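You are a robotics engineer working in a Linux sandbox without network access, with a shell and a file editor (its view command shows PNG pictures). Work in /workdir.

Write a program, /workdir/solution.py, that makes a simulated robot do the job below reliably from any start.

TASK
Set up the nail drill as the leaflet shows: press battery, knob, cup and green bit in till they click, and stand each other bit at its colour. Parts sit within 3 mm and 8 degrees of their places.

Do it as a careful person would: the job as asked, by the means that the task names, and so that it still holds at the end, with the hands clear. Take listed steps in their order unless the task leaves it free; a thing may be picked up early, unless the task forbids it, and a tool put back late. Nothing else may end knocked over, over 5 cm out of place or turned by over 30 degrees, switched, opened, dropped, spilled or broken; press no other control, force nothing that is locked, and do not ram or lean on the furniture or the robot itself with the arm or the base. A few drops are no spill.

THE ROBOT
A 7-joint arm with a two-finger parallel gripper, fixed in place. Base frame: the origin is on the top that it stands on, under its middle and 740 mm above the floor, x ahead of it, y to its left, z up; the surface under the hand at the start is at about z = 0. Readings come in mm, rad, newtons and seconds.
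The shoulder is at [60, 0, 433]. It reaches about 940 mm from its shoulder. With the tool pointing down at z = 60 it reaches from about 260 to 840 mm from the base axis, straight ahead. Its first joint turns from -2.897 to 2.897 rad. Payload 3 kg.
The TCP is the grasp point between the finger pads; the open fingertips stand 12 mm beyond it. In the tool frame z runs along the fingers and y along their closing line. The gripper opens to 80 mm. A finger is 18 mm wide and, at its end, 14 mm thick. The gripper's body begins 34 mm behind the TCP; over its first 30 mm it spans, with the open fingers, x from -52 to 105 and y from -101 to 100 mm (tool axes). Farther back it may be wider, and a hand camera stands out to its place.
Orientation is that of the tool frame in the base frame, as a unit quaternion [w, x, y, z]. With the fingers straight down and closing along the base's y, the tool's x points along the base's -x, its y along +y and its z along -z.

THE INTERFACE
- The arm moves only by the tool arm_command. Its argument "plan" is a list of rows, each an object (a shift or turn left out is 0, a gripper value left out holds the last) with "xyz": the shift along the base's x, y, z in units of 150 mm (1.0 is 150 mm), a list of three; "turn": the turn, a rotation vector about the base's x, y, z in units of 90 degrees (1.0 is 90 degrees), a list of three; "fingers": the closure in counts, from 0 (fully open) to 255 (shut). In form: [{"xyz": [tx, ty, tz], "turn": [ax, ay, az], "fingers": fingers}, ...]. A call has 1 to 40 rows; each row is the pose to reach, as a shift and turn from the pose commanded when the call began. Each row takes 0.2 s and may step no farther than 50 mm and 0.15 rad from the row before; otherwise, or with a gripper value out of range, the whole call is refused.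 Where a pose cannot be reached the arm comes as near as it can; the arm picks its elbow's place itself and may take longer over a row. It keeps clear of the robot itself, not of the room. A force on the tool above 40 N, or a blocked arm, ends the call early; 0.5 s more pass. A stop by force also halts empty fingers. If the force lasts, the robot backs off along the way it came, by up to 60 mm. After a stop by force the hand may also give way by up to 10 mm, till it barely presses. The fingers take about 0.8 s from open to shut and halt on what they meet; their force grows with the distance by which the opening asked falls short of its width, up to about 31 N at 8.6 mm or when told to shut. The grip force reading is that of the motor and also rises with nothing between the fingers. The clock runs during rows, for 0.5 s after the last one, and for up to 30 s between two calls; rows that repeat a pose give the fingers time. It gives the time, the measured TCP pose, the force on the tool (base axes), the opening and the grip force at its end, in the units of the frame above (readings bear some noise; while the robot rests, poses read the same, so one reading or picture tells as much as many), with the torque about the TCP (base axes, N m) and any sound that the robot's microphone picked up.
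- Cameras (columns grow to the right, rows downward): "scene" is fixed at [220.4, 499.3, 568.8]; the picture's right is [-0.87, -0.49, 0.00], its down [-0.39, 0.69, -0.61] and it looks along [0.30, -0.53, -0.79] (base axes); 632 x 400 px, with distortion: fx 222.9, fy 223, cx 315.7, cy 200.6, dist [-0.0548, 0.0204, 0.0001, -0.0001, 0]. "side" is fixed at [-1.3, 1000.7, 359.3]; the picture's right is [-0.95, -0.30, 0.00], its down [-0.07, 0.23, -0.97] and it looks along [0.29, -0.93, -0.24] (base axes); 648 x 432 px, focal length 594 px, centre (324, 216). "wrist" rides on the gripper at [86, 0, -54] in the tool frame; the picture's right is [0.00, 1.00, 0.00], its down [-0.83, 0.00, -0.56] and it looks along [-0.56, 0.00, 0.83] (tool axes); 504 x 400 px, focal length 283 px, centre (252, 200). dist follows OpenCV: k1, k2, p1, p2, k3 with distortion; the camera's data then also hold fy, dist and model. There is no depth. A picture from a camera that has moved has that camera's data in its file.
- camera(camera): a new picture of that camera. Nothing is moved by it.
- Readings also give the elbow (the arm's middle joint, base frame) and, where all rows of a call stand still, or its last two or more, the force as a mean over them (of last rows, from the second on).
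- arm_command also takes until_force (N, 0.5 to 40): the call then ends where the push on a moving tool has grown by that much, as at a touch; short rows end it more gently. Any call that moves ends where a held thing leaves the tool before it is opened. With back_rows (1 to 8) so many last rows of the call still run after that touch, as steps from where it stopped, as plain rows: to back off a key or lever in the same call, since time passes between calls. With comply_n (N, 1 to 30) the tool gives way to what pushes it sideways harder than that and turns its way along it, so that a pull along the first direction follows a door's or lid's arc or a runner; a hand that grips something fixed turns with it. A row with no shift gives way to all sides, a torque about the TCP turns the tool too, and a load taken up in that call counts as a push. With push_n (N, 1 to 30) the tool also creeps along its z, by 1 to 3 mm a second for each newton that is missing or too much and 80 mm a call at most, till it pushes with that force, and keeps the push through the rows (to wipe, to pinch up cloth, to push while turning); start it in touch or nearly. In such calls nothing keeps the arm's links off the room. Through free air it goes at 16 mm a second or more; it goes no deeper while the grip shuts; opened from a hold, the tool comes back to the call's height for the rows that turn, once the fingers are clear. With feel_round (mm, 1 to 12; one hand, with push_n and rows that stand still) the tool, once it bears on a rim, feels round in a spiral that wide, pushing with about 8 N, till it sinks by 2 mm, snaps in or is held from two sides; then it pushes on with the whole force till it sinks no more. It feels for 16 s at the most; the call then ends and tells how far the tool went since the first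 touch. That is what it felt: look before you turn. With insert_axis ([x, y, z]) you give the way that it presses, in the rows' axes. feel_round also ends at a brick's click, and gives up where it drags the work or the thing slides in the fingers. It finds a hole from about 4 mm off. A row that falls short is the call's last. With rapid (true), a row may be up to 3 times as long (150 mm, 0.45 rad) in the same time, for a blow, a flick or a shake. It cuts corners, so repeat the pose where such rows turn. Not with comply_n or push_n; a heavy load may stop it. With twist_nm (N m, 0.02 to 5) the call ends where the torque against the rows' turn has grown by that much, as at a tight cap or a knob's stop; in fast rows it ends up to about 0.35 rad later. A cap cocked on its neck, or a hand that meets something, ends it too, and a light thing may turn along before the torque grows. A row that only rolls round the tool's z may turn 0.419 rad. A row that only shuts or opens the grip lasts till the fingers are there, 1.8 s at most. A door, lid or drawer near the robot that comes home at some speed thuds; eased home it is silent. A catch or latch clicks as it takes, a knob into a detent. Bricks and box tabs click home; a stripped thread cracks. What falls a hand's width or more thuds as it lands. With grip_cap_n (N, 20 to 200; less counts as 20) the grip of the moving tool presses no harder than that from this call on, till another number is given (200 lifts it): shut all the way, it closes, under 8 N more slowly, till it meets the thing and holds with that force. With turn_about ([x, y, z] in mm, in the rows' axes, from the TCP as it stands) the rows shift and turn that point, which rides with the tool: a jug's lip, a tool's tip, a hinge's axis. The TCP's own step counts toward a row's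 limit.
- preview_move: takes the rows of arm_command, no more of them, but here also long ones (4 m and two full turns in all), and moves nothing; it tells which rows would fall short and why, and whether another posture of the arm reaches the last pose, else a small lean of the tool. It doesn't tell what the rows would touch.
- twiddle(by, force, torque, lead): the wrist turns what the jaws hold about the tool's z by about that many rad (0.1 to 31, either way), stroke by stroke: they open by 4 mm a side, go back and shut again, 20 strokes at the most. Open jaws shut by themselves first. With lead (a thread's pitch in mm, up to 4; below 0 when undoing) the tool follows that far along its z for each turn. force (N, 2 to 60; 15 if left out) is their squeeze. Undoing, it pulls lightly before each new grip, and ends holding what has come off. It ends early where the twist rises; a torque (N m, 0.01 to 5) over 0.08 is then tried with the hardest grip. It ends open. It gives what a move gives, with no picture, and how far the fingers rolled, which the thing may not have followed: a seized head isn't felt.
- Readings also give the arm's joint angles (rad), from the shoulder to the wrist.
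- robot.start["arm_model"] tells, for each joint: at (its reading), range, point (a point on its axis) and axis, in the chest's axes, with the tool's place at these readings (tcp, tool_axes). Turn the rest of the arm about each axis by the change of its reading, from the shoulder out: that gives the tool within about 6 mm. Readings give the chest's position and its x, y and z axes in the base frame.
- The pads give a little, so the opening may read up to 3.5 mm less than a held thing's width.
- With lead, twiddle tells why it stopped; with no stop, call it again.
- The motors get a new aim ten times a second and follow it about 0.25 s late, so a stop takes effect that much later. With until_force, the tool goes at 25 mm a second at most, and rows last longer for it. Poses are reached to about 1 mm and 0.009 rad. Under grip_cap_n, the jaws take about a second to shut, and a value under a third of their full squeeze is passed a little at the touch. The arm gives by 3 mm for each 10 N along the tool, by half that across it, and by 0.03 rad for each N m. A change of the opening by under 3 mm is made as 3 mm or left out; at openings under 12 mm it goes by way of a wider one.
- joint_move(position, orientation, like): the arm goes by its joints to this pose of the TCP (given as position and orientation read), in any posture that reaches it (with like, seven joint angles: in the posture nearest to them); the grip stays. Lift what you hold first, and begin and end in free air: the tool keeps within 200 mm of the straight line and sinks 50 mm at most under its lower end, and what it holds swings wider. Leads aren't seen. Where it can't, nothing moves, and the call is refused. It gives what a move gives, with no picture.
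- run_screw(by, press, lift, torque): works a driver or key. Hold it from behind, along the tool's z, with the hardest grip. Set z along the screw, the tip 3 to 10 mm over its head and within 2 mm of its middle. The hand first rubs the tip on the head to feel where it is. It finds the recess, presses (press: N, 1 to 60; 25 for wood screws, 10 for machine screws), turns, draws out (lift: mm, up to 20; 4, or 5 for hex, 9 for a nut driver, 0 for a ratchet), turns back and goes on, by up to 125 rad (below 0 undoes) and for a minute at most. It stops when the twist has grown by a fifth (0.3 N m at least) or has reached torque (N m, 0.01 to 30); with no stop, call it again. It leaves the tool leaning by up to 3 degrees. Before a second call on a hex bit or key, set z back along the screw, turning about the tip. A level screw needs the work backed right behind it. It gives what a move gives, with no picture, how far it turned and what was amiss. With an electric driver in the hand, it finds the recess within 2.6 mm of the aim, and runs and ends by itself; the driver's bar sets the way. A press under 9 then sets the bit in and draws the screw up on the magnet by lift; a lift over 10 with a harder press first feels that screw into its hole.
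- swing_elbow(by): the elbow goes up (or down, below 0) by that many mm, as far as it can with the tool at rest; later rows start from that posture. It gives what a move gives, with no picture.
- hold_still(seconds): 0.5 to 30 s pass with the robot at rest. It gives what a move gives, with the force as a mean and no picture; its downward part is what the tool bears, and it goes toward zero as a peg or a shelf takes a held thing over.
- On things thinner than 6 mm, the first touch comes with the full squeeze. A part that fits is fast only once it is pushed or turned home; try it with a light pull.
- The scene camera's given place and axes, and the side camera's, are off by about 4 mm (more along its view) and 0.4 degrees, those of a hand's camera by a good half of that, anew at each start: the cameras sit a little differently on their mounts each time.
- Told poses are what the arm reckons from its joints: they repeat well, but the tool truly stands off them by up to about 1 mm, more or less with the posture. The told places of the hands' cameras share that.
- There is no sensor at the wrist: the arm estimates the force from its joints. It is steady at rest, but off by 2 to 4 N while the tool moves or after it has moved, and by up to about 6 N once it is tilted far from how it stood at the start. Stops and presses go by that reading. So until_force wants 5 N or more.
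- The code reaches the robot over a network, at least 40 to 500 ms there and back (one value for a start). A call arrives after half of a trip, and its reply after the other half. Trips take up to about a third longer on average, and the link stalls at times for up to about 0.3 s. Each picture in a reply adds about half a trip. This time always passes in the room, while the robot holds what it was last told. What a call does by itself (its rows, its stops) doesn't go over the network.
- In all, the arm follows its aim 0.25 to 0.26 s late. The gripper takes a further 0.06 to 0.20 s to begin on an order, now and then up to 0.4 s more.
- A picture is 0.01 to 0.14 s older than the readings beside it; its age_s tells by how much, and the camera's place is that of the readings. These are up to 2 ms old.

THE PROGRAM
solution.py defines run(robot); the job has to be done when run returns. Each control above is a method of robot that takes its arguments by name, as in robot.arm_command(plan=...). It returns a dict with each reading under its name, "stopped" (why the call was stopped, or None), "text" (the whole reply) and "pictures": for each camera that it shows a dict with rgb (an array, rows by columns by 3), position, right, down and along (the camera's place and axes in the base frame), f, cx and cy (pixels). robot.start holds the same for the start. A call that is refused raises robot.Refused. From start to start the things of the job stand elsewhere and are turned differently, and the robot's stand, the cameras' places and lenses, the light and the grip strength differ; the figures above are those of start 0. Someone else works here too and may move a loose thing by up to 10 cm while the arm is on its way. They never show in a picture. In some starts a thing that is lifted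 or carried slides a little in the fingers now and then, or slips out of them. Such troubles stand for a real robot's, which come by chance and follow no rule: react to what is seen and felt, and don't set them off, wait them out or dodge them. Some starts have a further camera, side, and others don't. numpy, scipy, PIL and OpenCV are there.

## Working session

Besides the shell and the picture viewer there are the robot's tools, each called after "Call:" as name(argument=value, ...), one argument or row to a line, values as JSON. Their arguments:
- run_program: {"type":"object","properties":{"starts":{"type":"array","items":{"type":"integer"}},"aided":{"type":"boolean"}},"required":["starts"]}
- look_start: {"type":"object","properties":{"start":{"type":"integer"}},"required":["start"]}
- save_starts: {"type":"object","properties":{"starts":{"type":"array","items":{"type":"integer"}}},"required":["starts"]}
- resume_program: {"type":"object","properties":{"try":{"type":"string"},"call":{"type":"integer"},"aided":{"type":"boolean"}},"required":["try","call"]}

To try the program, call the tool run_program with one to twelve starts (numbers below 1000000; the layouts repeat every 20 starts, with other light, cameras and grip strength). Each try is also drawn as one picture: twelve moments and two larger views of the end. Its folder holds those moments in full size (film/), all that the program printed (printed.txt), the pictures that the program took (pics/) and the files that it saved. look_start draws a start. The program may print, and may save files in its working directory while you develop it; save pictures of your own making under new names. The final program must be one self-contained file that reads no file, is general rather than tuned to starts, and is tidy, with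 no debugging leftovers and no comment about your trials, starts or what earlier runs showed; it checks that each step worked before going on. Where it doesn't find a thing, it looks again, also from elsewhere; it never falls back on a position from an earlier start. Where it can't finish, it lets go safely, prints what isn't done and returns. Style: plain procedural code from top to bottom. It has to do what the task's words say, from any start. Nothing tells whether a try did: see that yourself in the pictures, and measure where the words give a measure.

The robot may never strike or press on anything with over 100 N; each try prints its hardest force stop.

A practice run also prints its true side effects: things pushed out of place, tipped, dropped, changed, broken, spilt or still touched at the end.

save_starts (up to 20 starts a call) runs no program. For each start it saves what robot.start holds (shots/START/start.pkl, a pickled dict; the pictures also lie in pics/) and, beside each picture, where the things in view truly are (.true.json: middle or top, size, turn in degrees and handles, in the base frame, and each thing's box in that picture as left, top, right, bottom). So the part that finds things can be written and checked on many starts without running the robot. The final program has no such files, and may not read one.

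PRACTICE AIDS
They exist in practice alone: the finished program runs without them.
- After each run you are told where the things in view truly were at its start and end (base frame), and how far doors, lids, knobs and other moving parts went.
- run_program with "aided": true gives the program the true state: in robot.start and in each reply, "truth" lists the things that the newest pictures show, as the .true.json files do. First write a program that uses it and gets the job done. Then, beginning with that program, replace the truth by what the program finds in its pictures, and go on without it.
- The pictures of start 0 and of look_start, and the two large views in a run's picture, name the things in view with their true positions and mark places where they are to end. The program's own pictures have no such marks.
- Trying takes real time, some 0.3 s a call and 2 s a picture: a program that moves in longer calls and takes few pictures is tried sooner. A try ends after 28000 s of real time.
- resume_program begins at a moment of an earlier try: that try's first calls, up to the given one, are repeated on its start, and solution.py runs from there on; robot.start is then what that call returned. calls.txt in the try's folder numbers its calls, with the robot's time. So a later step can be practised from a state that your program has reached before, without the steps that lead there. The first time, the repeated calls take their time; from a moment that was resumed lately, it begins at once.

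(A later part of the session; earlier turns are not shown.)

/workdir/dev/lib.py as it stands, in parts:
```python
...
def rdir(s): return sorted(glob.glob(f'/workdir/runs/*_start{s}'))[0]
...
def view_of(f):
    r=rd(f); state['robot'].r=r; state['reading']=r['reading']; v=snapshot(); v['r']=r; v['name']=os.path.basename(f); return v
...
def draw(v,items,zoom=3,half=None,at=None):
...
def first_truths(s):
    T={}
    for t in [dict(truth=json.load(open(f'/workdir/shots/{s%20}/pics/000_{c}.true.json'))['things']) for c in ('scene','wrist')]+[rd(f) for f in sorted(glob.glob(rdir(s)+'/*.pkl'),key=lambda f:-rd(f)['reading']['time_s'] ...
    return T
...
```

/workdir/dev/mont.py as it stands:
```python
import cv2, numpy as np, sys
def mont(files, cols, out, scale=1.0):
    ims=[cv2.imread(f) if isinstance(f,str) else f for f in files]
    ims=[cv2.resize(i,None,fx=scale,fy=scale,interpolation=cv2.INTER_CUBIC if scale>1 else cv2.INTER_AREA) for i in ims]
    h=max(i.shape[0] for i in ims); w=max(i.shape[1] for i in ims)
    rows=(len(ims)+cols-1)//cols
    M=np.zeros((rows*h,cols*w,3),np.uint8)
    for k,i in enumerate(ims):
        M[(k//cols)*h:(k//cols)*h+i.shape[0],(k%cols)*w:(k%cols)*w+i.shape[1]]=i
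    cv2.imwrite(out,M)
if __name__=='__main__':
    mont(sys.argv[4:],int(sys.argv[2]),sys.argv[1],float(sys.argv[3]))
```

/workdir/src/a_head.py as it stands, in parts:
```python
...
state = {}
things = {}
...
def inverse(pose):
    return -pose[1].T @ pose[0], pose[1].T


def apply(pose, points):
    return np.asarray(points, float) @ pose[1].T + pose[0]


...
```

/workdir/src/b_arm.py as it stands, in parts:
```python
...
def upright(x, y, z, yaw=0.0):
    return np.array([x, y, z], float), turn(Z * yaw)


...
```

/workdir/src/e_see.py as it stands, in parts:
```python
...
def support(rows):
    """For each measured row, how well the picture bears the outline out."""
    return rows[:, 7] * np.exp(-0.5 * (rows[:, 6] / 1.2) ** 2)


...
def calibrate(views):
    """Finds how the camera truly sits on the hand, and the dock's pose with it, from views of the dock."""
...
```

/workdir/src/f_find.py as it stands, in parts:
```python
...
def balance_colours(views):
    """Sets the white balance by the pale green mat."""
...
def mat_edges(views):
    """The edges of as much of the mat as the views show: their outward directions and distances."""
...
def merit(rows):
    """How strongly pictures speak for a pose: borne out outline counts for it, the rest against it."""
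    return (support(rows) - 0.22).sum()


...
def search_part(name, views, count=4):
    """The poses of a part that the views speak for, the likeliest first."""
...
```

```bash
cd /workdir; cat dev/lib.py dev/t5.py dev/x_collect.py dev/x_common.py dev/x_mech.py
```

```text
import sys,glob,pickle,os,time; sys.path.insert(0,'/workdir/dev')
from mont import mont
for _f in sorted(glob.glob('/workdir/src/*.py')): exec(compile(open(_f).read(),_f,'exec'))
np.set_printoptions(suppress=True,linewidth=170,precision=2)
NAMES={44:'black',46:'yellow',47:'red',48:'blue',49:'green'}
def tname(t):
    n=t['name']
    if 'polishing' in n: return NAMES[int(t['size'][2])]
    if 'knob' not in n and 'drill' not in n and 'handpiece' not in n: return None
    for k in ('battery','knob','cup','handpiece','dock','leaflet','board'):
        if k in n: return k
def rdir(s): return sorted(glob.glob(f'/workdir/runs/*_start{s}'))[0]
def truths(r,T=None):
    T={} if T is None else T
    for t in r['truth']:
        n=tname(t)
        if not n: continue
        c=np.array(t['centre'],float); yaw=np.radians(t['yaw'])
        if n=='board': n='first board' if np.arctan2(c[1],c[0])>0.15 else 'second board'
        if n=='leaflet': p=compose(upright(c[0],c[1],0,yaw+np.pi/2),upright(-96.5,0,0))
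        elif n in PARTS: p=upright(c[0],c[1],t['foot_top_z'][0],yaw)
        else: p=upright(c[0],c[1],40 if n=='dock' else 20,yaw)
        T[n]=dict(t,pose=p)
    return T
def rd(f): return pickle.load(open(f,'rb'))
STARTS=[100,101,110,114,103,107,109,112,115,116,117,119]
class FakeRobot:
    def camera(self,camera): return self.r
state.update(robot=FakeRobot(),mount=upright(0,0,0),balance=np.ones(3,np.float32),walls=[],held=None,heard='')
def view_of(f):
    r=rd(f); state['robot'].r=r; state['reading']=r['reading']; v=snapshot(); v['r']=r; v['name']=os.path.basename(f); return v
def quick_balance(views):
    im=np.vstack([v['image'][::4,::4].reshape(-1,3) for v in views])+1e-3; m=(im[:,1]>im[:,0]*1.04)&(im[:,1]>im[:,2])&(im[:,1]>.25)&(im[:,0]>im[:,1]*.6)
    L=np.log(im[m]); state['balance']=(np.exp(-np.median(L-L[:,1:2],0))*(0.87,1,0.93)).astype(np.float32)
def draw(v,items,zoom=3,half=None,at=None):
    im=cv2.cvtColor((np.clip(v['image']*state['balance'],0,1)**0.8*255).astype(np.uint8),cv2.COLOR_RGB2BGR)
    if half:
        c=project(v,at if at is not None else apply(items[0][1],Z*size_of(items[0][0])[2]/2)).round().astype(int); o=c-half
        im=cv2.warpAffine(im,np.float32([[1,0,-o[0]],[0,1,-o[1]]]),(2*half,2*half))
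    else: o=np.zeros(2)
    im=cv2.resize(im,None,fx=zoom,fy=zoom,interpolation=cv2.INTER_CUBIC)
    for name,pose in items:
        for colour,P,u,n in outline(name,pose,v,solids(v,name)):
            d,c=nearest_edges(v,colour,u,n,2); s=c*np.exp(-.5*(d/1.2)**2)
            for a,b in zip(u,s):
                x,y=((a-o+.5)*zoom).astype(int); cv2.rectangle(im,(x,y),(x+(zoom>2),y+(zoom>2)),(0,255,0) if b>.3 else (255,0,255),-1)
    return im
def first_truths(s):
    T={}
    for t in [dict(truth=json.load(open(f'/workdir/shots/{s%20}/pics/000_{c}.true.json'))['things']) for c in ('scene','wrist')]+[rd(f) for f in sorted(glob.glob(rdir(s)+'/*.pkl'),key=lambda f:-rd(f)['reading']['time_s'])]: truths(t,T)
    return T
import json
exec(open('/workdir/dev/lib.py').read())
ims=[]
for s in [int(a) for a in sys.argv[1:]] or STARTS:
    d=rdir(s); V=[view_of(f'{d}/s{k}.pkl') for k in range(5)]; T=first_truths(s)
    things.clear(); state['mount']=upright(0,0,0); t0=time.time(); balance_colours(V)
    state['mat']=mat_edges(V); W=walls_round_mat()
    out=[]
    for n in MARKS:
        p=search_large(n,V)
        if p is None: out.append(n+' NONE'); continue
        things[n]=p; g=min([t['pose'] for k,t in T.items() if k[-4:]==n[-4:]],key=lambda g:np.linalg.norm(g[0]-p[0]),default=p)
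        a=np.degrees(turn_between(g[1],p[1])[2]); a=(a+90)%180-90 if 'board' in n else a
        out.append(f"{n[:5]} {np.linalg.norm(g[0]-p[0]):.0f}/{a:.0f}/{support(fit(n,p,V,(.1,)*6,(2,))[1]).mean():.2f}")
    print(s,round(time.time()-t0,1),' '.join(out)); out=[]; t0=time.time()
    things['dock']=T['dock']['pose']; calibrate([view_of(f'{d}/dock{k}.pkl') for k in range(6 if s!=115 else 2)])
    for n in ['handpiece','cup','battery','knob','green','red','blue','yellow','black']:
        c=search_part(n,V)
        if not c: out.append(n+' NONE'); continue
        things[n]=p=c[0]; cen=apply(p,Z*size_of(n)[2]/2); rows=fit(n,p,V,(.1,)*6,(2,))[1]
        out.append(f"{n[:4]} {np.linalg.norm(cen-T[n]['centre']):.0f}/{angle_between(p[1][:,2],Z):.0f}:{T[n]['tilt']}/{support(rows).mean():.2f}/{len(c)}")
    print('   ',round(time.time()-t0,1),' '.join(out))
import pickle
np.set_printoptions(suppress=True,linewidth=170,precision=2)
NAMES={44:'black',46:'yellow',47:'red',48:'blue',49:'green'}
def tname(t):
    n=t['name']
    if 'polishing' in n: return NAMES[int(t['size'][2])]
    if 'nail drill' not in n and 'knob' not in n and 'drill' not in n and 'handpiece' not in n: return None
    for k in ('battery','knob','cup','handpiece','dock','leaflet','board'):
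        if k in n: return k
TRUTH={}
def snap(name):
    r=state['robot'].camera(camera='wrist'); r['reading']={k:v for k,v in state['reading'].items() if k!='pictures'}
    pickle.dump(r,open(name+'.pkl','wb'))
    for t in r['truth']:
        n=tname(t)
        if not n: continue
        c=np.array(t['centre'],float); yaw=np.radians(t['yaw'])
        if n=='board': n='first board' if c[1]>0 and np.arctan2(c[1],c[0])>0.1 else 'second board'
        TRUTH[n]=t
        if n=='leaflet':
            things[n]=compose(upright(c[0],c[1],0,yaw+np.pi/2),upright(-96.5,0,0)); state['walls']=[block(compose(things[n],upright(700,0,0)),(1000,3000,3000)),block(compose(upright(0,0,0,yaw+np.pi/2),upright(0,-900,0)),(3000,1000,3000))]
        elif n in PARTS: things[n]=upright(c[0],c[1],t['foot_top_z'][0],yaw)
        else: things[n]=upright(c[0],c[1],40 if n=='dock' else 20,yaw)
def view_pose(eye,along,down):
    return compose((np.array(eye,float),frame(along,np.cross(down,along))),inverse(CAMERA))
def run(robot):
    state.update(robot=robot,reading=robot.start,heard='',walls=[],held=None); state['aim']=tool()
    p=tool()[0]; u=unit((p-SHOULDER)*(1,1,0))
    glide(shifted(tool(),Z*(430-p[2])-u*40),30)
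    az=np.radians([-55,-20,15,50,85])
    if np.arctan2(u[1],u[0])>0.25: az=az[::-1]
    for k,a in enumerate(az):
        u=heading(a); pose=view_pose(SHOULDER*(1,1,0)+215*u+490*Z,unit(-Z+0.33*u),u); Q=easy_postures(pose)
        q=Q[np.argmin(strain(Q))]
        if not travel(q): print('no way',k)
        snap(f's{k}')
    for n in ['dock']+list(PARTS):
        if n not in TRUTH: print('unseen',n); continue
        k=0; used=[]
        for rep in range(2 if n!='dock' else 6):
            c=np.array(TRUTH[n]['centre'],float)+dice.normal(0,5,3); best=[]; blocks=obstacles()
            for _ in range(80):
                lean=dice.uniform(0.2,0.75); a=-Z*np.cos(lean)+heading(np.array(dice.uniform(-4,4)))*np.sin(lean)
                pose=view_pose(c-a*(190 if n in('dock','handpiece') else 160),a,heading(np.array(dice.uniform(-4,4))))
                Q=easy_postures(pose)
                if not len(Q): continue
                cost=strain(Q)+0.1*((Q-joints())**2).sum(1)+sum(5*max(0,1-angle_between(a,b)/45) for b in used)
                best.append((cost.min(),Q[cost.argmin()],a))
            best.sort(key=lambda b:b[0])
            for _,q,a in best[:40]:
                if spare_room(q[None],blocks)[0]>20:
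                    if travel(q): snap(f'{n}{rep}'); used.append(a); break
                    print('travel failed',n,joints(),q)
            else: print('no view',n)
import pickle,time
def here():
    r=state['reading']; w,x,y,z=r['orientation']
    return np.array(r['position'],float), Rotation.from_quat([x,y,z,w]).as_matrix()
def joints_now(): return np.array(state['reading']['joint angles'],float)
def fk(q): return tuple(a[0] for a in link_frames(q[None])[6])
def jm(q):
    p,R=fk(q)
    x,y,z,w=Rotation.from_matrix(R).as_quat()
    t=state['reading']['time_s']; q0=joints_now()
    try: r=state['robot'].joint_move(position=p.tolist(),orientation=[w,x,y,z],like=q.tolist())
    except state['robot'].Refused as e:
        print('REFUSED',q0.round(2),q.round(2),p.round(0),e); return False
    state['reading']=r
    print('jm',q.round(2),'dq',abs(joints_now()-q).max().round(3),'dp',(here()[0]-p).round(1),round(r['time_s']-t,1),r['stopped']); return True
def view_pose(eye,along,down):
    return compose((np.array(eye,float),frame(along,np.cross(down,along))),inverse(CAMERA))
def snap(name):
    r=state['robot'].camera(camera='wrist'); r['reading']={k:v for k,v in state['reading'].items() if k!='pictures'}
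    pickle.dump(r,open(name+'.pkl','wb'))
def truth_obstacles(T):
    O=[TABLE]
    for t in T:
        c=np.array(t['centre'],float); R=turn(Z*np.radians(t['yaw']))
        if 'leaflet' in t['name']:
            L=(c*(1,1,0),R); O.append(block(compose(L,(np.array([0,-96.5,0])+turn(-X*np.pi/6)@[0,100,152],turn(-X*np.pi/6))),(430,210,315)))
            O.append(block(compose(L,upright(0,600,0)),(3000,1000,3000)))
        elif t['tilt']<10: O.append(block((c,R),t['size']))
        else: O.append(block((c,R),(50,50,40)))
    return O
def free(Q,O,gap=80):
    return np.minimum(hand_clearance(link_frames(Q)[6],gap,O+STAND),arm_clearance(Q,O+STAND[:1]+STAND[-1:]))
np.set_printoptions(suppress=True,linewidth=170,precision=1)
def command(poses,**o):
    aim=state['aim']
    rows=[{'xyz':((p-aim[0])/150).tolist(),'turn':(turn_between(aim[1],r)/(np.pi/2)).tolist()} for p,r in poses]
    r=state['robot'].arm_command(plan=rows,**o); state['reading']=r
    state['aim']=here() if r['stopped'] else poses[-1]
    return r
def glide(pose,step=12,**o):
    a=state['aim']; w=turn_between(a[1],pose[1]); n=int(max(np.linalg.norm(pose[0]-a[0])/step,np.linalg.norm(w)/0.1))+1
    n=min(n,38)
    return command([(a[0]+(pose[0]-a[0])*t,turn(w*t)@a[1]) for t in np.linspace(0,1,n+1)[1:]],**o)
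def fingers(gap):
    r=state['robot'].arm_command(plan=[{'fingers':int(np.clip(255*(1-gap/80),0,255))}]*3); state['reading']=r; return r
def go(q):
    ok=jm(q); state['aim']=fk(q); return ok
def info(tag):
    r=state['reading']; extra={k:v for k,v in r.items() if k not in('pictures','text','time_s','position','orientation','force','torque','finger_gap','finger_force','joint angles','elbow','truth','chest position','chest axes','stopped','mean force')}
    print(' ',tag,'z',r['position'][2],'aim-',state['aim'][0]-here()[0],'F',r['force'],'gap',r['finger_gap'],r['finger_force'],r['stopped'],extra)
NAMES={44:'black',46:'yellow',47:'red',48:'blue',49:'green'}
def tname(t):
    n=t['name']
    if 'polishing' in n: return NAMES[int(t['size'][2])]
    for k in ('battery','knob','cup','handpiece','dock','leaflet','board'):
        if k in n: return k
def shot(tag,name):
    snap(tag); T=pickle.load(open(tag+'.pkl','rb'))['truth']
    for t in T:
        if tname(t)==name: print('   truth',tag,np.array(t['centre'])-here()[0],t['yaw'],t['tilt'],t['foot_top_z'])
    return T
def hold_of(h,b,roll=0):
    R=frame(-np.array([np.sin(b),0,np.cos(b)]),np.cross(Y,-np.array([np.sin(b),0,np.cos(b)])))@turn(Z*roll)
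    return (Z*4-R[:,2]*h,R)
def options(P,hold,rolls,O,gap,ups):
    best=[]
    for f in rolls:
        T=compose(compose(P,upright(0,0,0,f)),inverse(hold))
        c=hand_clearance(stacked([T,shifted(T,-T[1][:,2]*30),shifted(T,Z*ups)]),gap,O+STAND).min()
        if c<0: continue
        Q=postures(T)
        if not len(Q): continue
        s=strain(Q)+np.maximum(10-arm_clearance(Q,O+STAND[:1]+STAND[-1:]),0)+np.maximum(Q[:,3]-2.9,0)*50
        best.append((s.min()+max(10-c,0)*.2,T,Q[s.argmin()]))
    return sorted(best,key=lambda b:b[0])
def via(q):
    q0=joints_now(); a=follow(q0,shifted(fk(q0),Z*max(0,230-fk(q0)[0][2]))); b=follow(q,shifted(fk(q),Z*max(0,230-fk(q)[0][2])))
    for w in (a,b,q):
        if w is not None and abs(w-joints_now()).max()>0.02 and not go(w): raise Failed('jm')
def run(robot):
    state['robot']=robot; state['reading']=robot.start; state['aim']=here()
    T={ (tname(t) if tname(t)!='board' else 'board%d'%i):t for i,t in enumerate(robot.start['truth'])}
    d=T['dock']; dock=upright(d['centre'][0],d['centre'][1],40,np.radians(d['yaw']))
    d['size']=[170,110,40]; d['centre']=[d['centre'][0],d['centre'][1],20]
    for name in PARTS:
      try:
        if name not in T or T[name]['tilt']>8: print('skip',name); continue
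        t=T[name]; m=PARTS[name]; size=size_of(name)
        P=upright(t['centre'][0],t['centre'][1],t['foot_top_z'][0],np.radians(t['yaw'])); G=compose(dock,upright(*m['seat']))
        if name=='green': G=upright(*T['handpiece']['centre'][:2],T['handpiece']['foot_top_z'][1]-14)
        O=truth_obstacles([v for k,v in T.items() if k!=name and k]); gap=size[1]+16
        rolls=np.arange(0,2*np.pi,np.pi if name=='battery' else np.pi/12); C=[]
        for b in (0,15,-15,30,-30,45,-45):
            hold=hold_of(m['grips'][0],np.radians(b)); A=options(P,hold,rolls,O,gap,50); B=options(G,hold,rolls,O,gap,50)
            if A and B: C.append((A[0][0]+B[0][0]+abs(b)/10,b,A[0],B[0]))
        _,b,(_,T1,q1),(_,T2,q2)=min(C,key=lambda c:c[0]); print(name,'beta',b)
        fingers(gap); pre=shifted(T1,-T1[1][:,2]*60); via(follow(q1,pre)); shot(name+'_a',name)
        glide(shifted(pre,T1[1][:,1]*45)); shot(name+'_b',name); glide(pre)
        glide(T1,6,until_force=8); info('at'); shot(name+'_c',name); fingers(0); info('shut'); shot(name+'_d',name)
        glide(shifted(T1,Z*45),5); info('lift'); shot(name+'_e',name)
        hov=shifted(T2,Z*(m['depth']+12)); via(follow(q2,hov)); shot(name+'_f',name)
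        glide(shifted(T2,Z*(m['depth']+2)),4); shot(name+'_g',name)
        for k in range(12):
            r=glide(shifted(state['aim'],-Z*5),1,until_force=30); info('in %.1f'%(here()[0][2]-T2[0][2]))
            if r['stopped'] or r['force'][2]>(24 if m['clicks'] else 7): break
        print(r['text'][-300:].replace('\n',' | '))
        shot(name+'_h',name); glide(shifted(state['aim'],Z*max(0,here()[0][2]-state['aim'][0][2])),2); fingers(gap); info('open')
        glide(shifted(state['aim'],-T2[1][:,2]*60),8); 
        for t in shot(name+'_i',name):
            if tname(t)==name: T[name]=t; print('   rel dock',apply(inverse(dock),t['centre']))
      except Exception as e: print('EXC',name,repr(e))
```

View /workdir/start0/pics/000_scene.png

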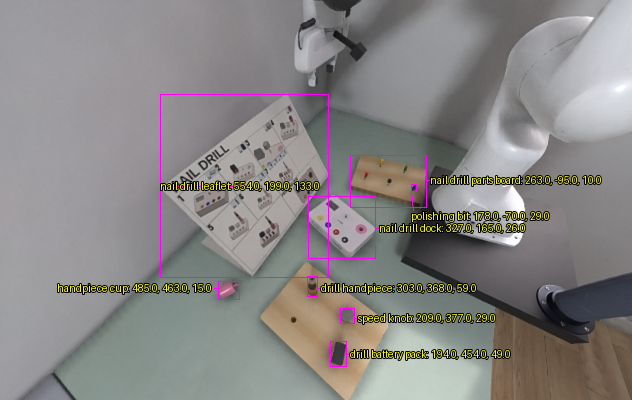

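View /workdir/start0/pics/000_wrist.png

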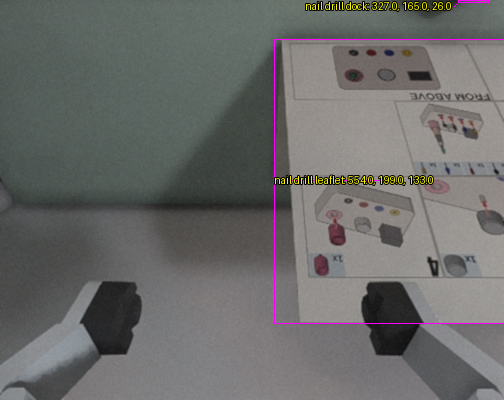

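```bash
cd /workdir; cat dev/mont.py; cat > dev/t6.py <<'EOF'
exec(open('/workdir/dev/lib.py').read())
ims=[]
for s in [100,103,112,115,117]:
    d=rdir(s); V=[view_of(f'{d}/s{k}.pkl') for k in range(5)]; T=first_truths(s)
    things.clear(); state['mount']=upright(0,0,0); balance_colours(V)
    state['mat']=mat_edges(V)
    for n in ['leaflet','dock','first board','second board','handpiece']:
        if n in T: things[n]=T[n]['pose']
    calibrate([view_of(f'{d}/dock{k}.pkl') for k in range(6 if s!=115 else 2)])
    c=search_part('battery',V)
    for p in c:
        rows=fit('battery',p,V,(.1,)*6,(2,))[1]
        print(s,apply(inverse(things['dock']),apply(p,Z*29)),apply(p,Z*29)-T['battery']['centre'],p[1][:,2],merit(rows),support(rows).mean())
    if s==100: ims=[draw(v,[('battery',p) for p in c],1) for v in V]
os.system('rm -f out/a.png'); cv2.imwrite('out/a.png',np.vstack([np.hstack(ims[:3]),np.hstack(ims[3:]+[ims[0]*0])]))
EOF
python dev/t6.py
```

```text
import cv2, numpy as np, sys
def mont(files, cols, out, scale=1.0):
    ims=[cv2.imread(f) if isinstance(f,str) else f for f in files]
    ims=[cv2.resize(i,None,fx=scale,fy=scale,interpolation=cv2.INTER_CUBIC if scale>1 else cv2.INTER_AREA) for i in ims]
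    h=max(i.shape[0] for i in ims); w=max(i.shape[1] for i in ims)
    rows=(len(ims)+cols-1)//cols
    M=np.zeros((rows*h,cols*w,3),np.uint8)
    for k,i in enumerate(ims):
        M[(k//cols)*h:(k//cols)*h+i.shape[0],(k%cols)*w:(k%cols)*w+i.shape[1]]=i
    cv2.imwrite(out,M)
if __name__=='__main__':
    mont(sys.argv[4:],int(sys.argv[2]),sys.argv[1],float(sys.argv[3]))
100 [ 34.23  67.03 -27.34] [  79.63 -342.43  -36.71] [ 0.85 -0.25  0.45] 50.83473208779277 0.4780443253187451
100 [-55.04  21.93 -27.94] [ 178.38 -326.55  -37.3 ] [0.07 0.   1.  ] 45.52018917278767 0.8035921688818931
100 [-39.97  67.78 -39.18] [ 150.1  -365.66  -48.55] [ 0.95 -0.3   0.  ] 43.88104150755535 0.45340979525295405
100 [ 213.95 -239.04    4.18] [ 1.3   3.76 -5.19] [-0.    0.02  1.  ] 32.58368651484283 0.6487327173005636
103 [-56.53  25.14 -28.31] [  55.51 -308.38  -37.69] [ 0.   -0.11  0.99] 47.5325186255625 0.772703704948401
103 [-61.02 352.17  -7.3 ] [  6.53  14.99 -16.68] [ 0.08  0.98 -0.16] 24.772954137669633 0.705744198777836
112 [-20.08  67.92 -21.6 ] [-185.92 -300.71  -30.17] [-0.34  0.94  0.07] 65.91428572088995 0.507835308824847
112 [ 203.56 -203.87   11.12] [-3.08  0.04  2.55] [-0.01 -0.    1.  ] 60.39923820202919 0.7275566235464637
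112 [ 38.5   67.13 -25.02] [-204.5  -245.14  -33.59] [-0.29  0.94 -0.17] 51.12477572065663 0.4718461858160425
112 [-57.02  19.84 -25.43] [-128.35 -319.73  -34.  ] [-0.12  0.07  0.99] 40.30880348774302 0.7115707742407686
115 [-57.77  23.55 -29.76] [  72.88 -207.92  -39.13] [ 0.05 -0.04  1.  ] 20.192010182956203 0.7377438508450307
115 [-92.4  238.26   2.07] [ 7.47 -0.51 -7.3 ] [-0.22  0.95  0.22] 24.71291589160161 0.3628492248069457
117 [-273.36 -101.97    5.65] [ 0.51  0.69 -3.91] [0.01 0.04 1.  ] 35.68000590945145 0.6894737619664667
117 [-52.14  22.03 -23.02] [ 172.85 -185.35  -32.58] [-0.11  0.17  0.98] 33.72382689984209 0.6579717779200271
```

```bash
cd /workdir; ls runs; cut -c1-190 runs/007_start2/printed.txt | grep -v "^jm" | head -130
```

```text
002_start1
003_start0
004_start0
005_start0
006_start0
006_start4
006_start8
007_start2
008_start0
008_start2
009_start100
009_start101
009_start110
009_start114
010_start103
010_start107
010_start109
010_start112
010_start115
010_start116
010_start117
010_start119
battery beta 0
   truth battery_a [  0.   -0.3 -83.3] -73.0 0 [20.0, 78.0]
   truth battery_b [ 42.8  13.1 -83.2] -73.0 0 [20.0, 78.0]
  at z 71.8 aim- [0.4 0.2 0.2] F [-2.0, 0.4, 2.7] gap 37.2 0.0 None {"joints allow a turn about the tool's z of": [3.491, -3.84]}
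   truth battery_c [  0.4   0.2 -22.8] -73.0 0 [20.0, 78.0]
  shut z 72.0 aim- [ 0.4  0.2 -0. ] F [-2.0, 0.3, 3.0] gap 20.8 32.6 None {"joints allow a turn about the tool's z of": [3.491, -3.84]}
   truth battery_d [  0.4   0.2 -23. ] -73.0 0 [20.0, 78.0]
  lift z 117.3 aim- [ 0.  -0.2 -0.3] F [0.8, -1.0, -0.8] gap 20.8 33.3 None {"joints allow a turn about the tool's z of": [3.316, -3.84]}
   truth battery_e [  0.   -0.2 -23.3] -73.0 0 [65.0, 123.0]
   truth battery_f [ -0.1   0.2 -22.5] 147.0 0 [52.0, 110.0]
   truth battery_g [ -0.2  -0.3 -22.6] 147.0 0 [43.0, 101.0]
  in 27.4 z 89.4 aim- [-0.1 -0.2 -0.4] F [-0.8, -0.4, 2.5] gap 20.8 32.5 None {"joints allow a turn about the tool's z of": [2.269, -5.934]}
  in 22.0 z 84.0 aim- [-0.2  0.1 -0. ] F [-1.4, 1.0, 0.0] gap 20.8 32.9 None {"joints allow a turn about the tool's z of": [2.269, -5.934]}
  in 17.8 z 79.8 aim- [-0.5  0.1 -0.8] F [-1.8, 1.3, 3.0] gap 20.8 32.5 None {"joints allow a turn about the tool's z of": [2.269, -5.934]}
  in 13.2 z 75.2 aim- [-0.3  0.1 -1.2] F [-0.1, -1.1, 4.3] gap 20.8 33.3 None {"joints allow a turn about the tool's z of": [3.84, -6.283]}
  in 11.0 z 73.0 aim- [-0.4  0.2 -4. ] F [-1.1, -2.0, 13.4] gap 20.8 32.8 None {"joints allow a turn about the tool's z of": [2.443, -6.109]}
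  in 4.4 z 66.4 aim- [-0.1  0.2 -2.4] F [-0.8, -3.2, 8.3] gap 20.8 32.9 None {"joints allow a turn about the tool's z of": [2.443, -6.109], 'heard': 'snap'}
  in 4.0 z 66.0 aim- [-0.2  0.2 -7. ] F [-2.4, -3.7, 20.2] gap 20.8 33.1 None {"joints allow a turn about the tool's z of": [2.443, -6.109]}
  in 3.9 z 65.9 aim- [ -0.3   0.2 -11.9] F [-5.2, -5.0, 36.2] gap 20.8 33.0 None {"joints allow a turn about the tool's z of": [2.443, -6.109]}
finger_gap: 20.8 | finger_force: 33.0 | joint angles: [0.353, 0.55, 0.269, 2.761, 0.75, -0.208, 0.417] | elbow: [271.0, 101.0, 661.1] | joints allow a turn about the tool's z of: [2.443, -6.
   truth battery_h [ -0.3   0.2 -22.9] 147.0 0 [14.0, 72.0]
  open z 65.7 aim- [-0.1 -0.3  0.2] F [-2.5, 1.1, 2.2] gap 36.7 0.0 None {"joints allow a turn about the tool's z of": [2.443, -6.109]}
   truth battery_i [  0.7   0.  -83. ] 147.0 0 [14.0, 72.0]
   rel dock [-56.  22.   3.]
knob beta 0
   truth knob_a [  0.4  -0.4 -65.9] 87.0 0 [20.0, 38.0]
   truth knob_b [  9.4 -44.5 -65.9] 87.0 0 [20.0, 38.0]
  at z 34.7 aim- [-0.2  0.   0.3] F [-0.9, -0.1, 2.5] gap 45.8 0.1 None {"joints allow a turn about the tool's z of": [2.094, -5.585]}
   truth knob_c [-0.2  0.  -5.7] 87.0 0 [20.0, 38.0]
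  shut z 34.8 aim- [-0.1  0.1  0.2] F [-0.7, -0.1, 2.6] gap 28.3 33.0 None {"joints allow a turn about the tool's z of": [2.094, -5.585]}
   truth knob_d [-0.1  0.1 -5.8] 87.0 0 [20.0, 38.0]
  lift z 80.0 aim- [ 0.   0.1 -0. ] F [-1.8, -0.4, -2.2] gap 28.3 32.4 None {"joints allow a turn about the tool's z of": [1.92, -5.585]}
   truth knob_e [ 0.   0.1 -6. ] 87.0 0 [65.0, 83.0]
   truth knob_f [ 0.2  0.5 -6.1] -3.0 0 [63.0, 81.0]
   truth knob_g [-0.2  0.  -5.4] -3.0 0 [54.0, 72.0]
  in 9.2 z 64.2 aim- [-0.8 -0.6 -1.2] F [-1.0, 1.6, 5.9] gap 28.3 33.1 None {"joints allow a turn about the tool's z of": [1.396, -6.283]}
  in 4.4 z 59.4 aim- [-1.1 -1.1 -1.4] F [1.2, 0.3, 4.8] gap 28.3 32.8 None {"joints allow a turn about the tool's z of": [1.222, -6.283]}
  in 0.7 z 55.7 aim- [-1.1 -0.9 -2.7] F [0.2, 0.1, 10.2] gap 28.3 33.1 None {"joints allow a turn about the tool's z of": [1.222, -6.283]}
  in -0.6 z 54.4 aim- [-1.  -1.1 -6.4] F [-3.4, 0.1, 20.8] gap 28.1 32.7 None {"joints allow a turn about the tool's z of": [1.222, -6.283], 'heard': 'snap'}
  in -2.0 z 53.0 aim- [ -0.9  -1.  -10. ] F [-5.4, -1.4, 32.7] gap 28.3 33.2 None {"joints allow a turn about the tool's z of": [1.222, -6.283]}
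inger_gap: 28.3 | finger_force: 33.2 | joint angles: [0.377, 0.634, 0.38, 2.796, 0.724, -0.335, 1.347] | elbow: [280.0, 120.0, 643.0] | joints allow a turn about the tool's z of: [1.222, -6.
   truth knob_h [ 0.1  0.5 -4. ] -5.0 0 [40.0, 58.0]
  open z 53.0 aim- [-0.4  0.4  0. ] F [-0.4, -0.9, 0.7] gap 46.3 0.0 None {"joints allow a turn about the tool's z of": [1.222, -6.283]}
   truth knob_i [  0.7   1.4 -64.6] -5.0 0 [40.0, 58.0]
   rel dock [-0.  20.2  9. ]
cup beta 0
   truth cup_a [ -0.1   0.2 -74.6] 87.0 0 [8.0, 52.0]
   truth cup_b [ 33.5  29.8 -75.3] 87.0 0 [8.0, 52.0]
  at z 44.7 aim- [0.  0.1 0.3] F [-2.4, -1.1, 1.5] gap 46.3 0.1 None {"joints allow a turn about the tool's z of": [4.014, -3.142]}
   truth cup_c [  0.    0.1 -14.7] 87.0 0 [8.0, 52.0]
  shut z 44.9 aim- [0.  0.  0.1] F [-2.2, -1.0, 1.6] gap 28.3 33.4 None {"joints allow a turn about the tool's z of": [4.014, -3.142]}
   truth cup_d [  0.    0.  -14.9] 87.0 0 [8.0, 52.0]
  lift z 90.1 aim- [-0.1  0.1 -0.1] F [-1.6, 0.1, -0.3] gap 28.3 32.5 None {"joints allow a turn about the tool's z of": [4.014, -3.142]}
   truth cup_e [ -0.1   0.1 -15.1] 87.0 0 [53.0, 97.0]
   truth cup_f [  0.   -0.4 -14.4] -79.0 0 [53.0, 97.0]
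   truth cup_g [  0.   -0.5 -15.3] -79.0 0 [42.0, 87.0]
  in 9.9 z 74.9 aim- [ 0.2  0.7 -0.9] F [-1.4, -4.0, 5.8] gap 28.3 32.6 None {"joints allow a turn about the tool's z of": [5.76, -1.396]}
  in 5.2 z 70.2 aim- [ 0.4  0.8 -1.2] F [-0.4, -4.2, 6.7] gap 28.3 33.1 None {"joints allow a turn about the tool's z of": [6.109, -1.396]}
  in 0.6 z 65.6 aim- [ 0.2  0.6 -1.6] F [-1.2, -4.1, 9.0] gap 28.3 33.2 None {"joints allow a turn about the tool's z of": [6.109, -1.396], 'heard': 'snap'}
  in -0.4 z 64.6 aim- [ 0.3  0.7 -5.6] F [-0.9, -5.8, 19.6] gap 28.3 32.8 None {"joints allow a turn about the tool's z of": [6.109, -1.396]}
  in -0.4 z 64.6 aim- [  0.3   0.6 -10.6] F [-1.2, -8.2, 37.1] gap 28.3 33.4 None {"joints allow a turn about the tool's z of": [6.109, -1.396]}
inger_gap: 28.3 | finger_force: 33.4 | joint angles: [0.278, 0.565, 0.215, 2.637, -1.997, 0.126, -3.25] | elbow: [283.1, 82.0, 657.1] | joints allow a turn about the tool's z of: [6.109, -1.
   truth cup_h [  0.2   0.6 -14.6] -78.0 0 [28.0, 72.0]
  open z 64.4 aim- [-0.  -0.4  0.2] F [-0.7, -1.0, 1.6] gap 46.3 0.0 None {"joints allow a turn about the tool's z of": [6.109, -1.396]}
   truth cup_i [ -0.4  -0.4 -75.1] -78.0 0 [28.0, 72.0]
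   rel dock [56.  22.1 10. ]
handpiece beta 0
   truth handpiece_a [  0.4  -0.1 -88.5] 87.0 0 [4.0, 114.0]
   truth handpiece_b [ 43.9   9.7 -89.1] 87.0 0 [4.0, 114.0]
  at z 87.9 aim- [-0.4  0.2  0.1] F [-1.2, -0.6, 0.9] gap 36.4 0.0 None {"joints allow a turn about the tool's z of": [3.665, -3.665]}
   truth handpiece_c [ -0.4   0.2 -28.9] 87.0 0 [4.0, 114.0]
  shut z 88.0 aim- [-0.4  0.2 -0. ] F [-0.8, -0.6, 1.0] gap 17.2 32.8 None {"joints allow a turn about the tool's z of": [3.665, -3.665]}
   truth handpiece_d [ -0.4   0.2 -29. ] 86.0 0 [4.0, 114.0]
  lift z 132.4 aim- [ 0.6 -0.2  0.6] F [-0.9, 0.1, -1.2] gap 17.2 32.4 None {"joints allow a turn about the tool's z of": [3.665, -3.665]}
   truth handpiece_e [ -0.4  -0.2 -29.4] 86.0 0 [48.0, 158.0]
REFUSED [ 0.9  0.1  0.1  2.5 -0.   0.5 -0.8] [-0.3  0.3  1.3  2.6  2.6 -0.5 -0.3] [253. 206. 230.] it found no way there; nothing moved
EXC handpiece Failed('jm')
green beta 0
   truth green_a [ -0.5  -0.2 -76.2] 91.0 0 [5.0, 54.0]
   truth green_b [-12.4  43.8 -76.2] 91.0 0 [5.0, 54.0]
  at z 45.8 aim- [ 0.1 -0.1  0.2] F [-2.1, 0.7, 2.0] gap 26.0 0.1 None {"joints allow a turn about the tool's z of": [1.571, -0.349]}
   truth green_c [  0.1  -0.1 -15.8] 91.0 0 [5.0, 54.0]
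  shut z 46.0 aim- [ 0.  -0.2 -0. ] F [-2.1, 0.7, 2.0] gap 8.8 33.3 None {"joints allow a turn about the tool's z of": [1.571, -0.349]}
   truth green_d [  0.   -0.2 -16. ] 91.0 0 [5.0, 54.0]
  lift z 91.3 aim- [-0.4 -0.3 -0.3] F [-3.4, -0.7, 0.1] gap 8.8 33.5 None {"joints allow a turn about the tool's z of": [4.887, -2.269]}
   truth green_e [ -0.4  -0.3 -16.3] 91.0 0 [50.0, 99.0]
   truth green_f [ -0.2  -0.2 -16.4] 75.0 1 [125.0, 174.0]
   truth green_g [ -0.2   0.2 -17.2] 75.0 1 [116.0, 165.0]
  in 11.3 z 152.3 aim- [-0.1 -0.1 -0.3] F [-1.0, -0.8, 2.6] gap 8.8 33.0 None {"joints allow a turn about the tool's z of": [5.061, -2.269]}
  in 6.1 z 147.1 aim- [-0.3  0.1 -0.1] F [-0.9, -0.2, 0.2] gap 8.8 33.4 None {"joints allow a turn about the tool's z of": [5.061, -2.269]}
  in 1.0 z 142.0 aim- [-0.2  0.2 -0. ] F [-2.3, 0.7, 2.5] gap 8.8 33.3 None {"joints allow a turn about the tool's z of": [5.061, -2.269]}
  in -0.6 z 140.4 aim- [ 0.  -0.3 -3.4] F [-1.3, 1.0, 7.9] gap 8.8 32.9 None {"joints allow a turn about the tool's z of": [5.061, -2.269]}
  in -1.8 z 139.2 aim- [-1.5 -1.5 -7.2] F [-1.9, -2.0, 17.6] gap 8.8 33.3 None {"joints allow a turn about the tool's z of": [5.061, -2.269], 'heard': 'snap'}
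  in -3.6 z 137.4 aim- [ -2.7  -2.9 -10.4] F [-0.5, -0.1, 23.6] gap 8.8 32.8 None {"joints allow a turn about the tool's z of": [5.061, -2.269]}
  in -8.7 z 132.3 aim- [ -2.6  -2.6 -10.3] F [-2.3, -0.3, 22.3] gap 9.1 32.5 None {"joints allow a turn about the tool's z of": [5.061, -2.269]}
  in -10.1 z 130.9 aim- [ -2.8  -3.9 -13.9] F [-2.9, -2.9, 32.6] gap 9.1 32.6 None {"joints allow a turn about the tool's z of": [5.061, -2.269]}
finger_gap: 9.1 | finger_force: 32.6 | joint angles: [0.965, 0.426, 0.01, 2.456, -0.038, 0.25, -2.126] | elbow: [176.2, 170.1, 686.9] | joints allow a turn about the tool's z of: [5.061, -2.
   truth green_h [-0.8  0.1 -7.9] 75.0 2 [98.0, 147.0]
  open z 130.9 aim- [-0.2 -0.4  0. ] F [-2.0, 0.0, 0.8] gap 26.0 0.0 None {"joints allow a turn about the tool's z of": [5.061, -2.269]}
   truth green_i [ -0.9  -0.4 -67.7] 75.0 0 [98.0, 147.0]
   rel dock [ 100.  -168.7   83. ]
skip black
red beta 0
   truth red_a [ -0.6  -0.3 -81.2] 91.0 3 [5.0, 52.0]
   truth red_b [ 43.2  12.1 -81.3] 91.0 3 [5.0, 52.0]
  at z 50.1 aim- [-0.5 -0.2 -0.1] F [-0.4, -1.5, 3.2] gap 26.0 0.1 None {"joints allow a turn about the tool's z of": [5.236, -2.793]}
   truth red_c [ -0.5  -0.2 -21.1] 91.0 3 [5.0, 52.0]
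  shut z 50.1 aim- [-0.4 -0.2 -0.1] F [-0.4, -1.3, 3.4] gap 9.1 33.4 None {"joints allow a turn about the tool's z of": [5.236, -2.793]}
   truth red_d [ -0.4  -0.2 -21.1] 91.0 2 [5.0, 52.0]
  lift z 94.7 aim- [0.2 0.1 0.3] F [-0.1, -1.0, -0.7] gap 8.8 32.7 None {"joints allow a turn about the tool's z of": [6.283, -4.363]}
   truth red_e [  0.2   0.1 -21.7] 91.0 2 [49.0, 97.0]
   truth red_f [  0.3  -0.2 -21.3] 42.0 2 [51.0, 99.0]
   truth red_g [ -0.7   0.  -21.6] 42.0 2 [42.0, 89.0]
  in 14.2 z 84.2 aim- [-0.3 -0.1 -2.2] F [-3.4, 2.1, 5.9] gap 9.1 33.2 None {"joints allow a turn about the tool's z of": [3.316, -4.363]}
  in 6.7 z 76.7 aim- [-0.   0.1  0.3] F [-2.1, 0.2, 1.8] gap 9.1 33.1 None {"joints allow a turn about the tool's z of": [3.491, -4.538]}
  in 1.9 z 71.9 aim- [-0.   0.3  0.1] F [-1.6, 1.2, 1.9] gap 9.1 33.4 None {"joints allow a turn about the tool's z of": [3.491, -4.538]}
  in -2.6 z 67.4 aim- [-0.2  0.  -0.4] F [-1.0, 0.1, 2.8] gap 9.1 33.0 None {"joints allow a turn about the tool's z of": [3.491, -4.538]}
  in -3.0 z 67.0 aim- [-0.6 -0.2 -5. ] F [-3.0, -2.7, 17.7] gap 9.1 33.1 None {"joints allow a turn about the tool's z of": [3.491, -4.538]}
nger_gap: 9.1 | finger_force: 33.1 | joint angles: [0.733, 0.525, 0.045, 2.749, 0.192, -0.136, -0.412] | elbow: [228.1, 157.1, 665.1] | joints allow a turn about the tool's z of: [3.491, -4.
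   truth red_h [ -0.8  -0.1 -22. ] 42.0 1 [22.0, 69.0]
  open z 67.1 aim- [-0.6 -0.2 -0.1] F [-0.7, -0.3, 2.6] gap 26.0 0.1 None {"joints allow a turn about the tool's z of": [3.491, -4.538]}
   truth red_i [  0.5  -0.4 -81.2] 42.0 1 [22.0, 69.0]
   rel dock [ 16.2 -36.    6. ]
blue beta 30
   truth blue_a [-30.9   7.5 -67.4] 91.0 0 [5.0, 53.0]
   truth blue_b [-19.8  51.2 -67.2] 91.0 0 [5.0, 53.0]
  at z 44.2 aim- [-0.1 -0.3  0.3] F [-0.4, -2.9, 2.3] gap 29.1 0.0 None {"joints allow a turn about the tool's z of": [0.349, -0.873]}
   truth blue_c [ -2.    0.2 -15.2] 91.0 0 [5.0, 53.0]
  shut z 44.2 aim- [-0.1 -0.2  0.3] F [-0.4, -2.7, 2.2] gap 10.4 32.9 None {"joints allow a turn about the tool's z of": [0.349, -0.873]}
   truth blue_d [ -2.    0.3 -15.2] 91.0 1 [5.0, 53.0]
```

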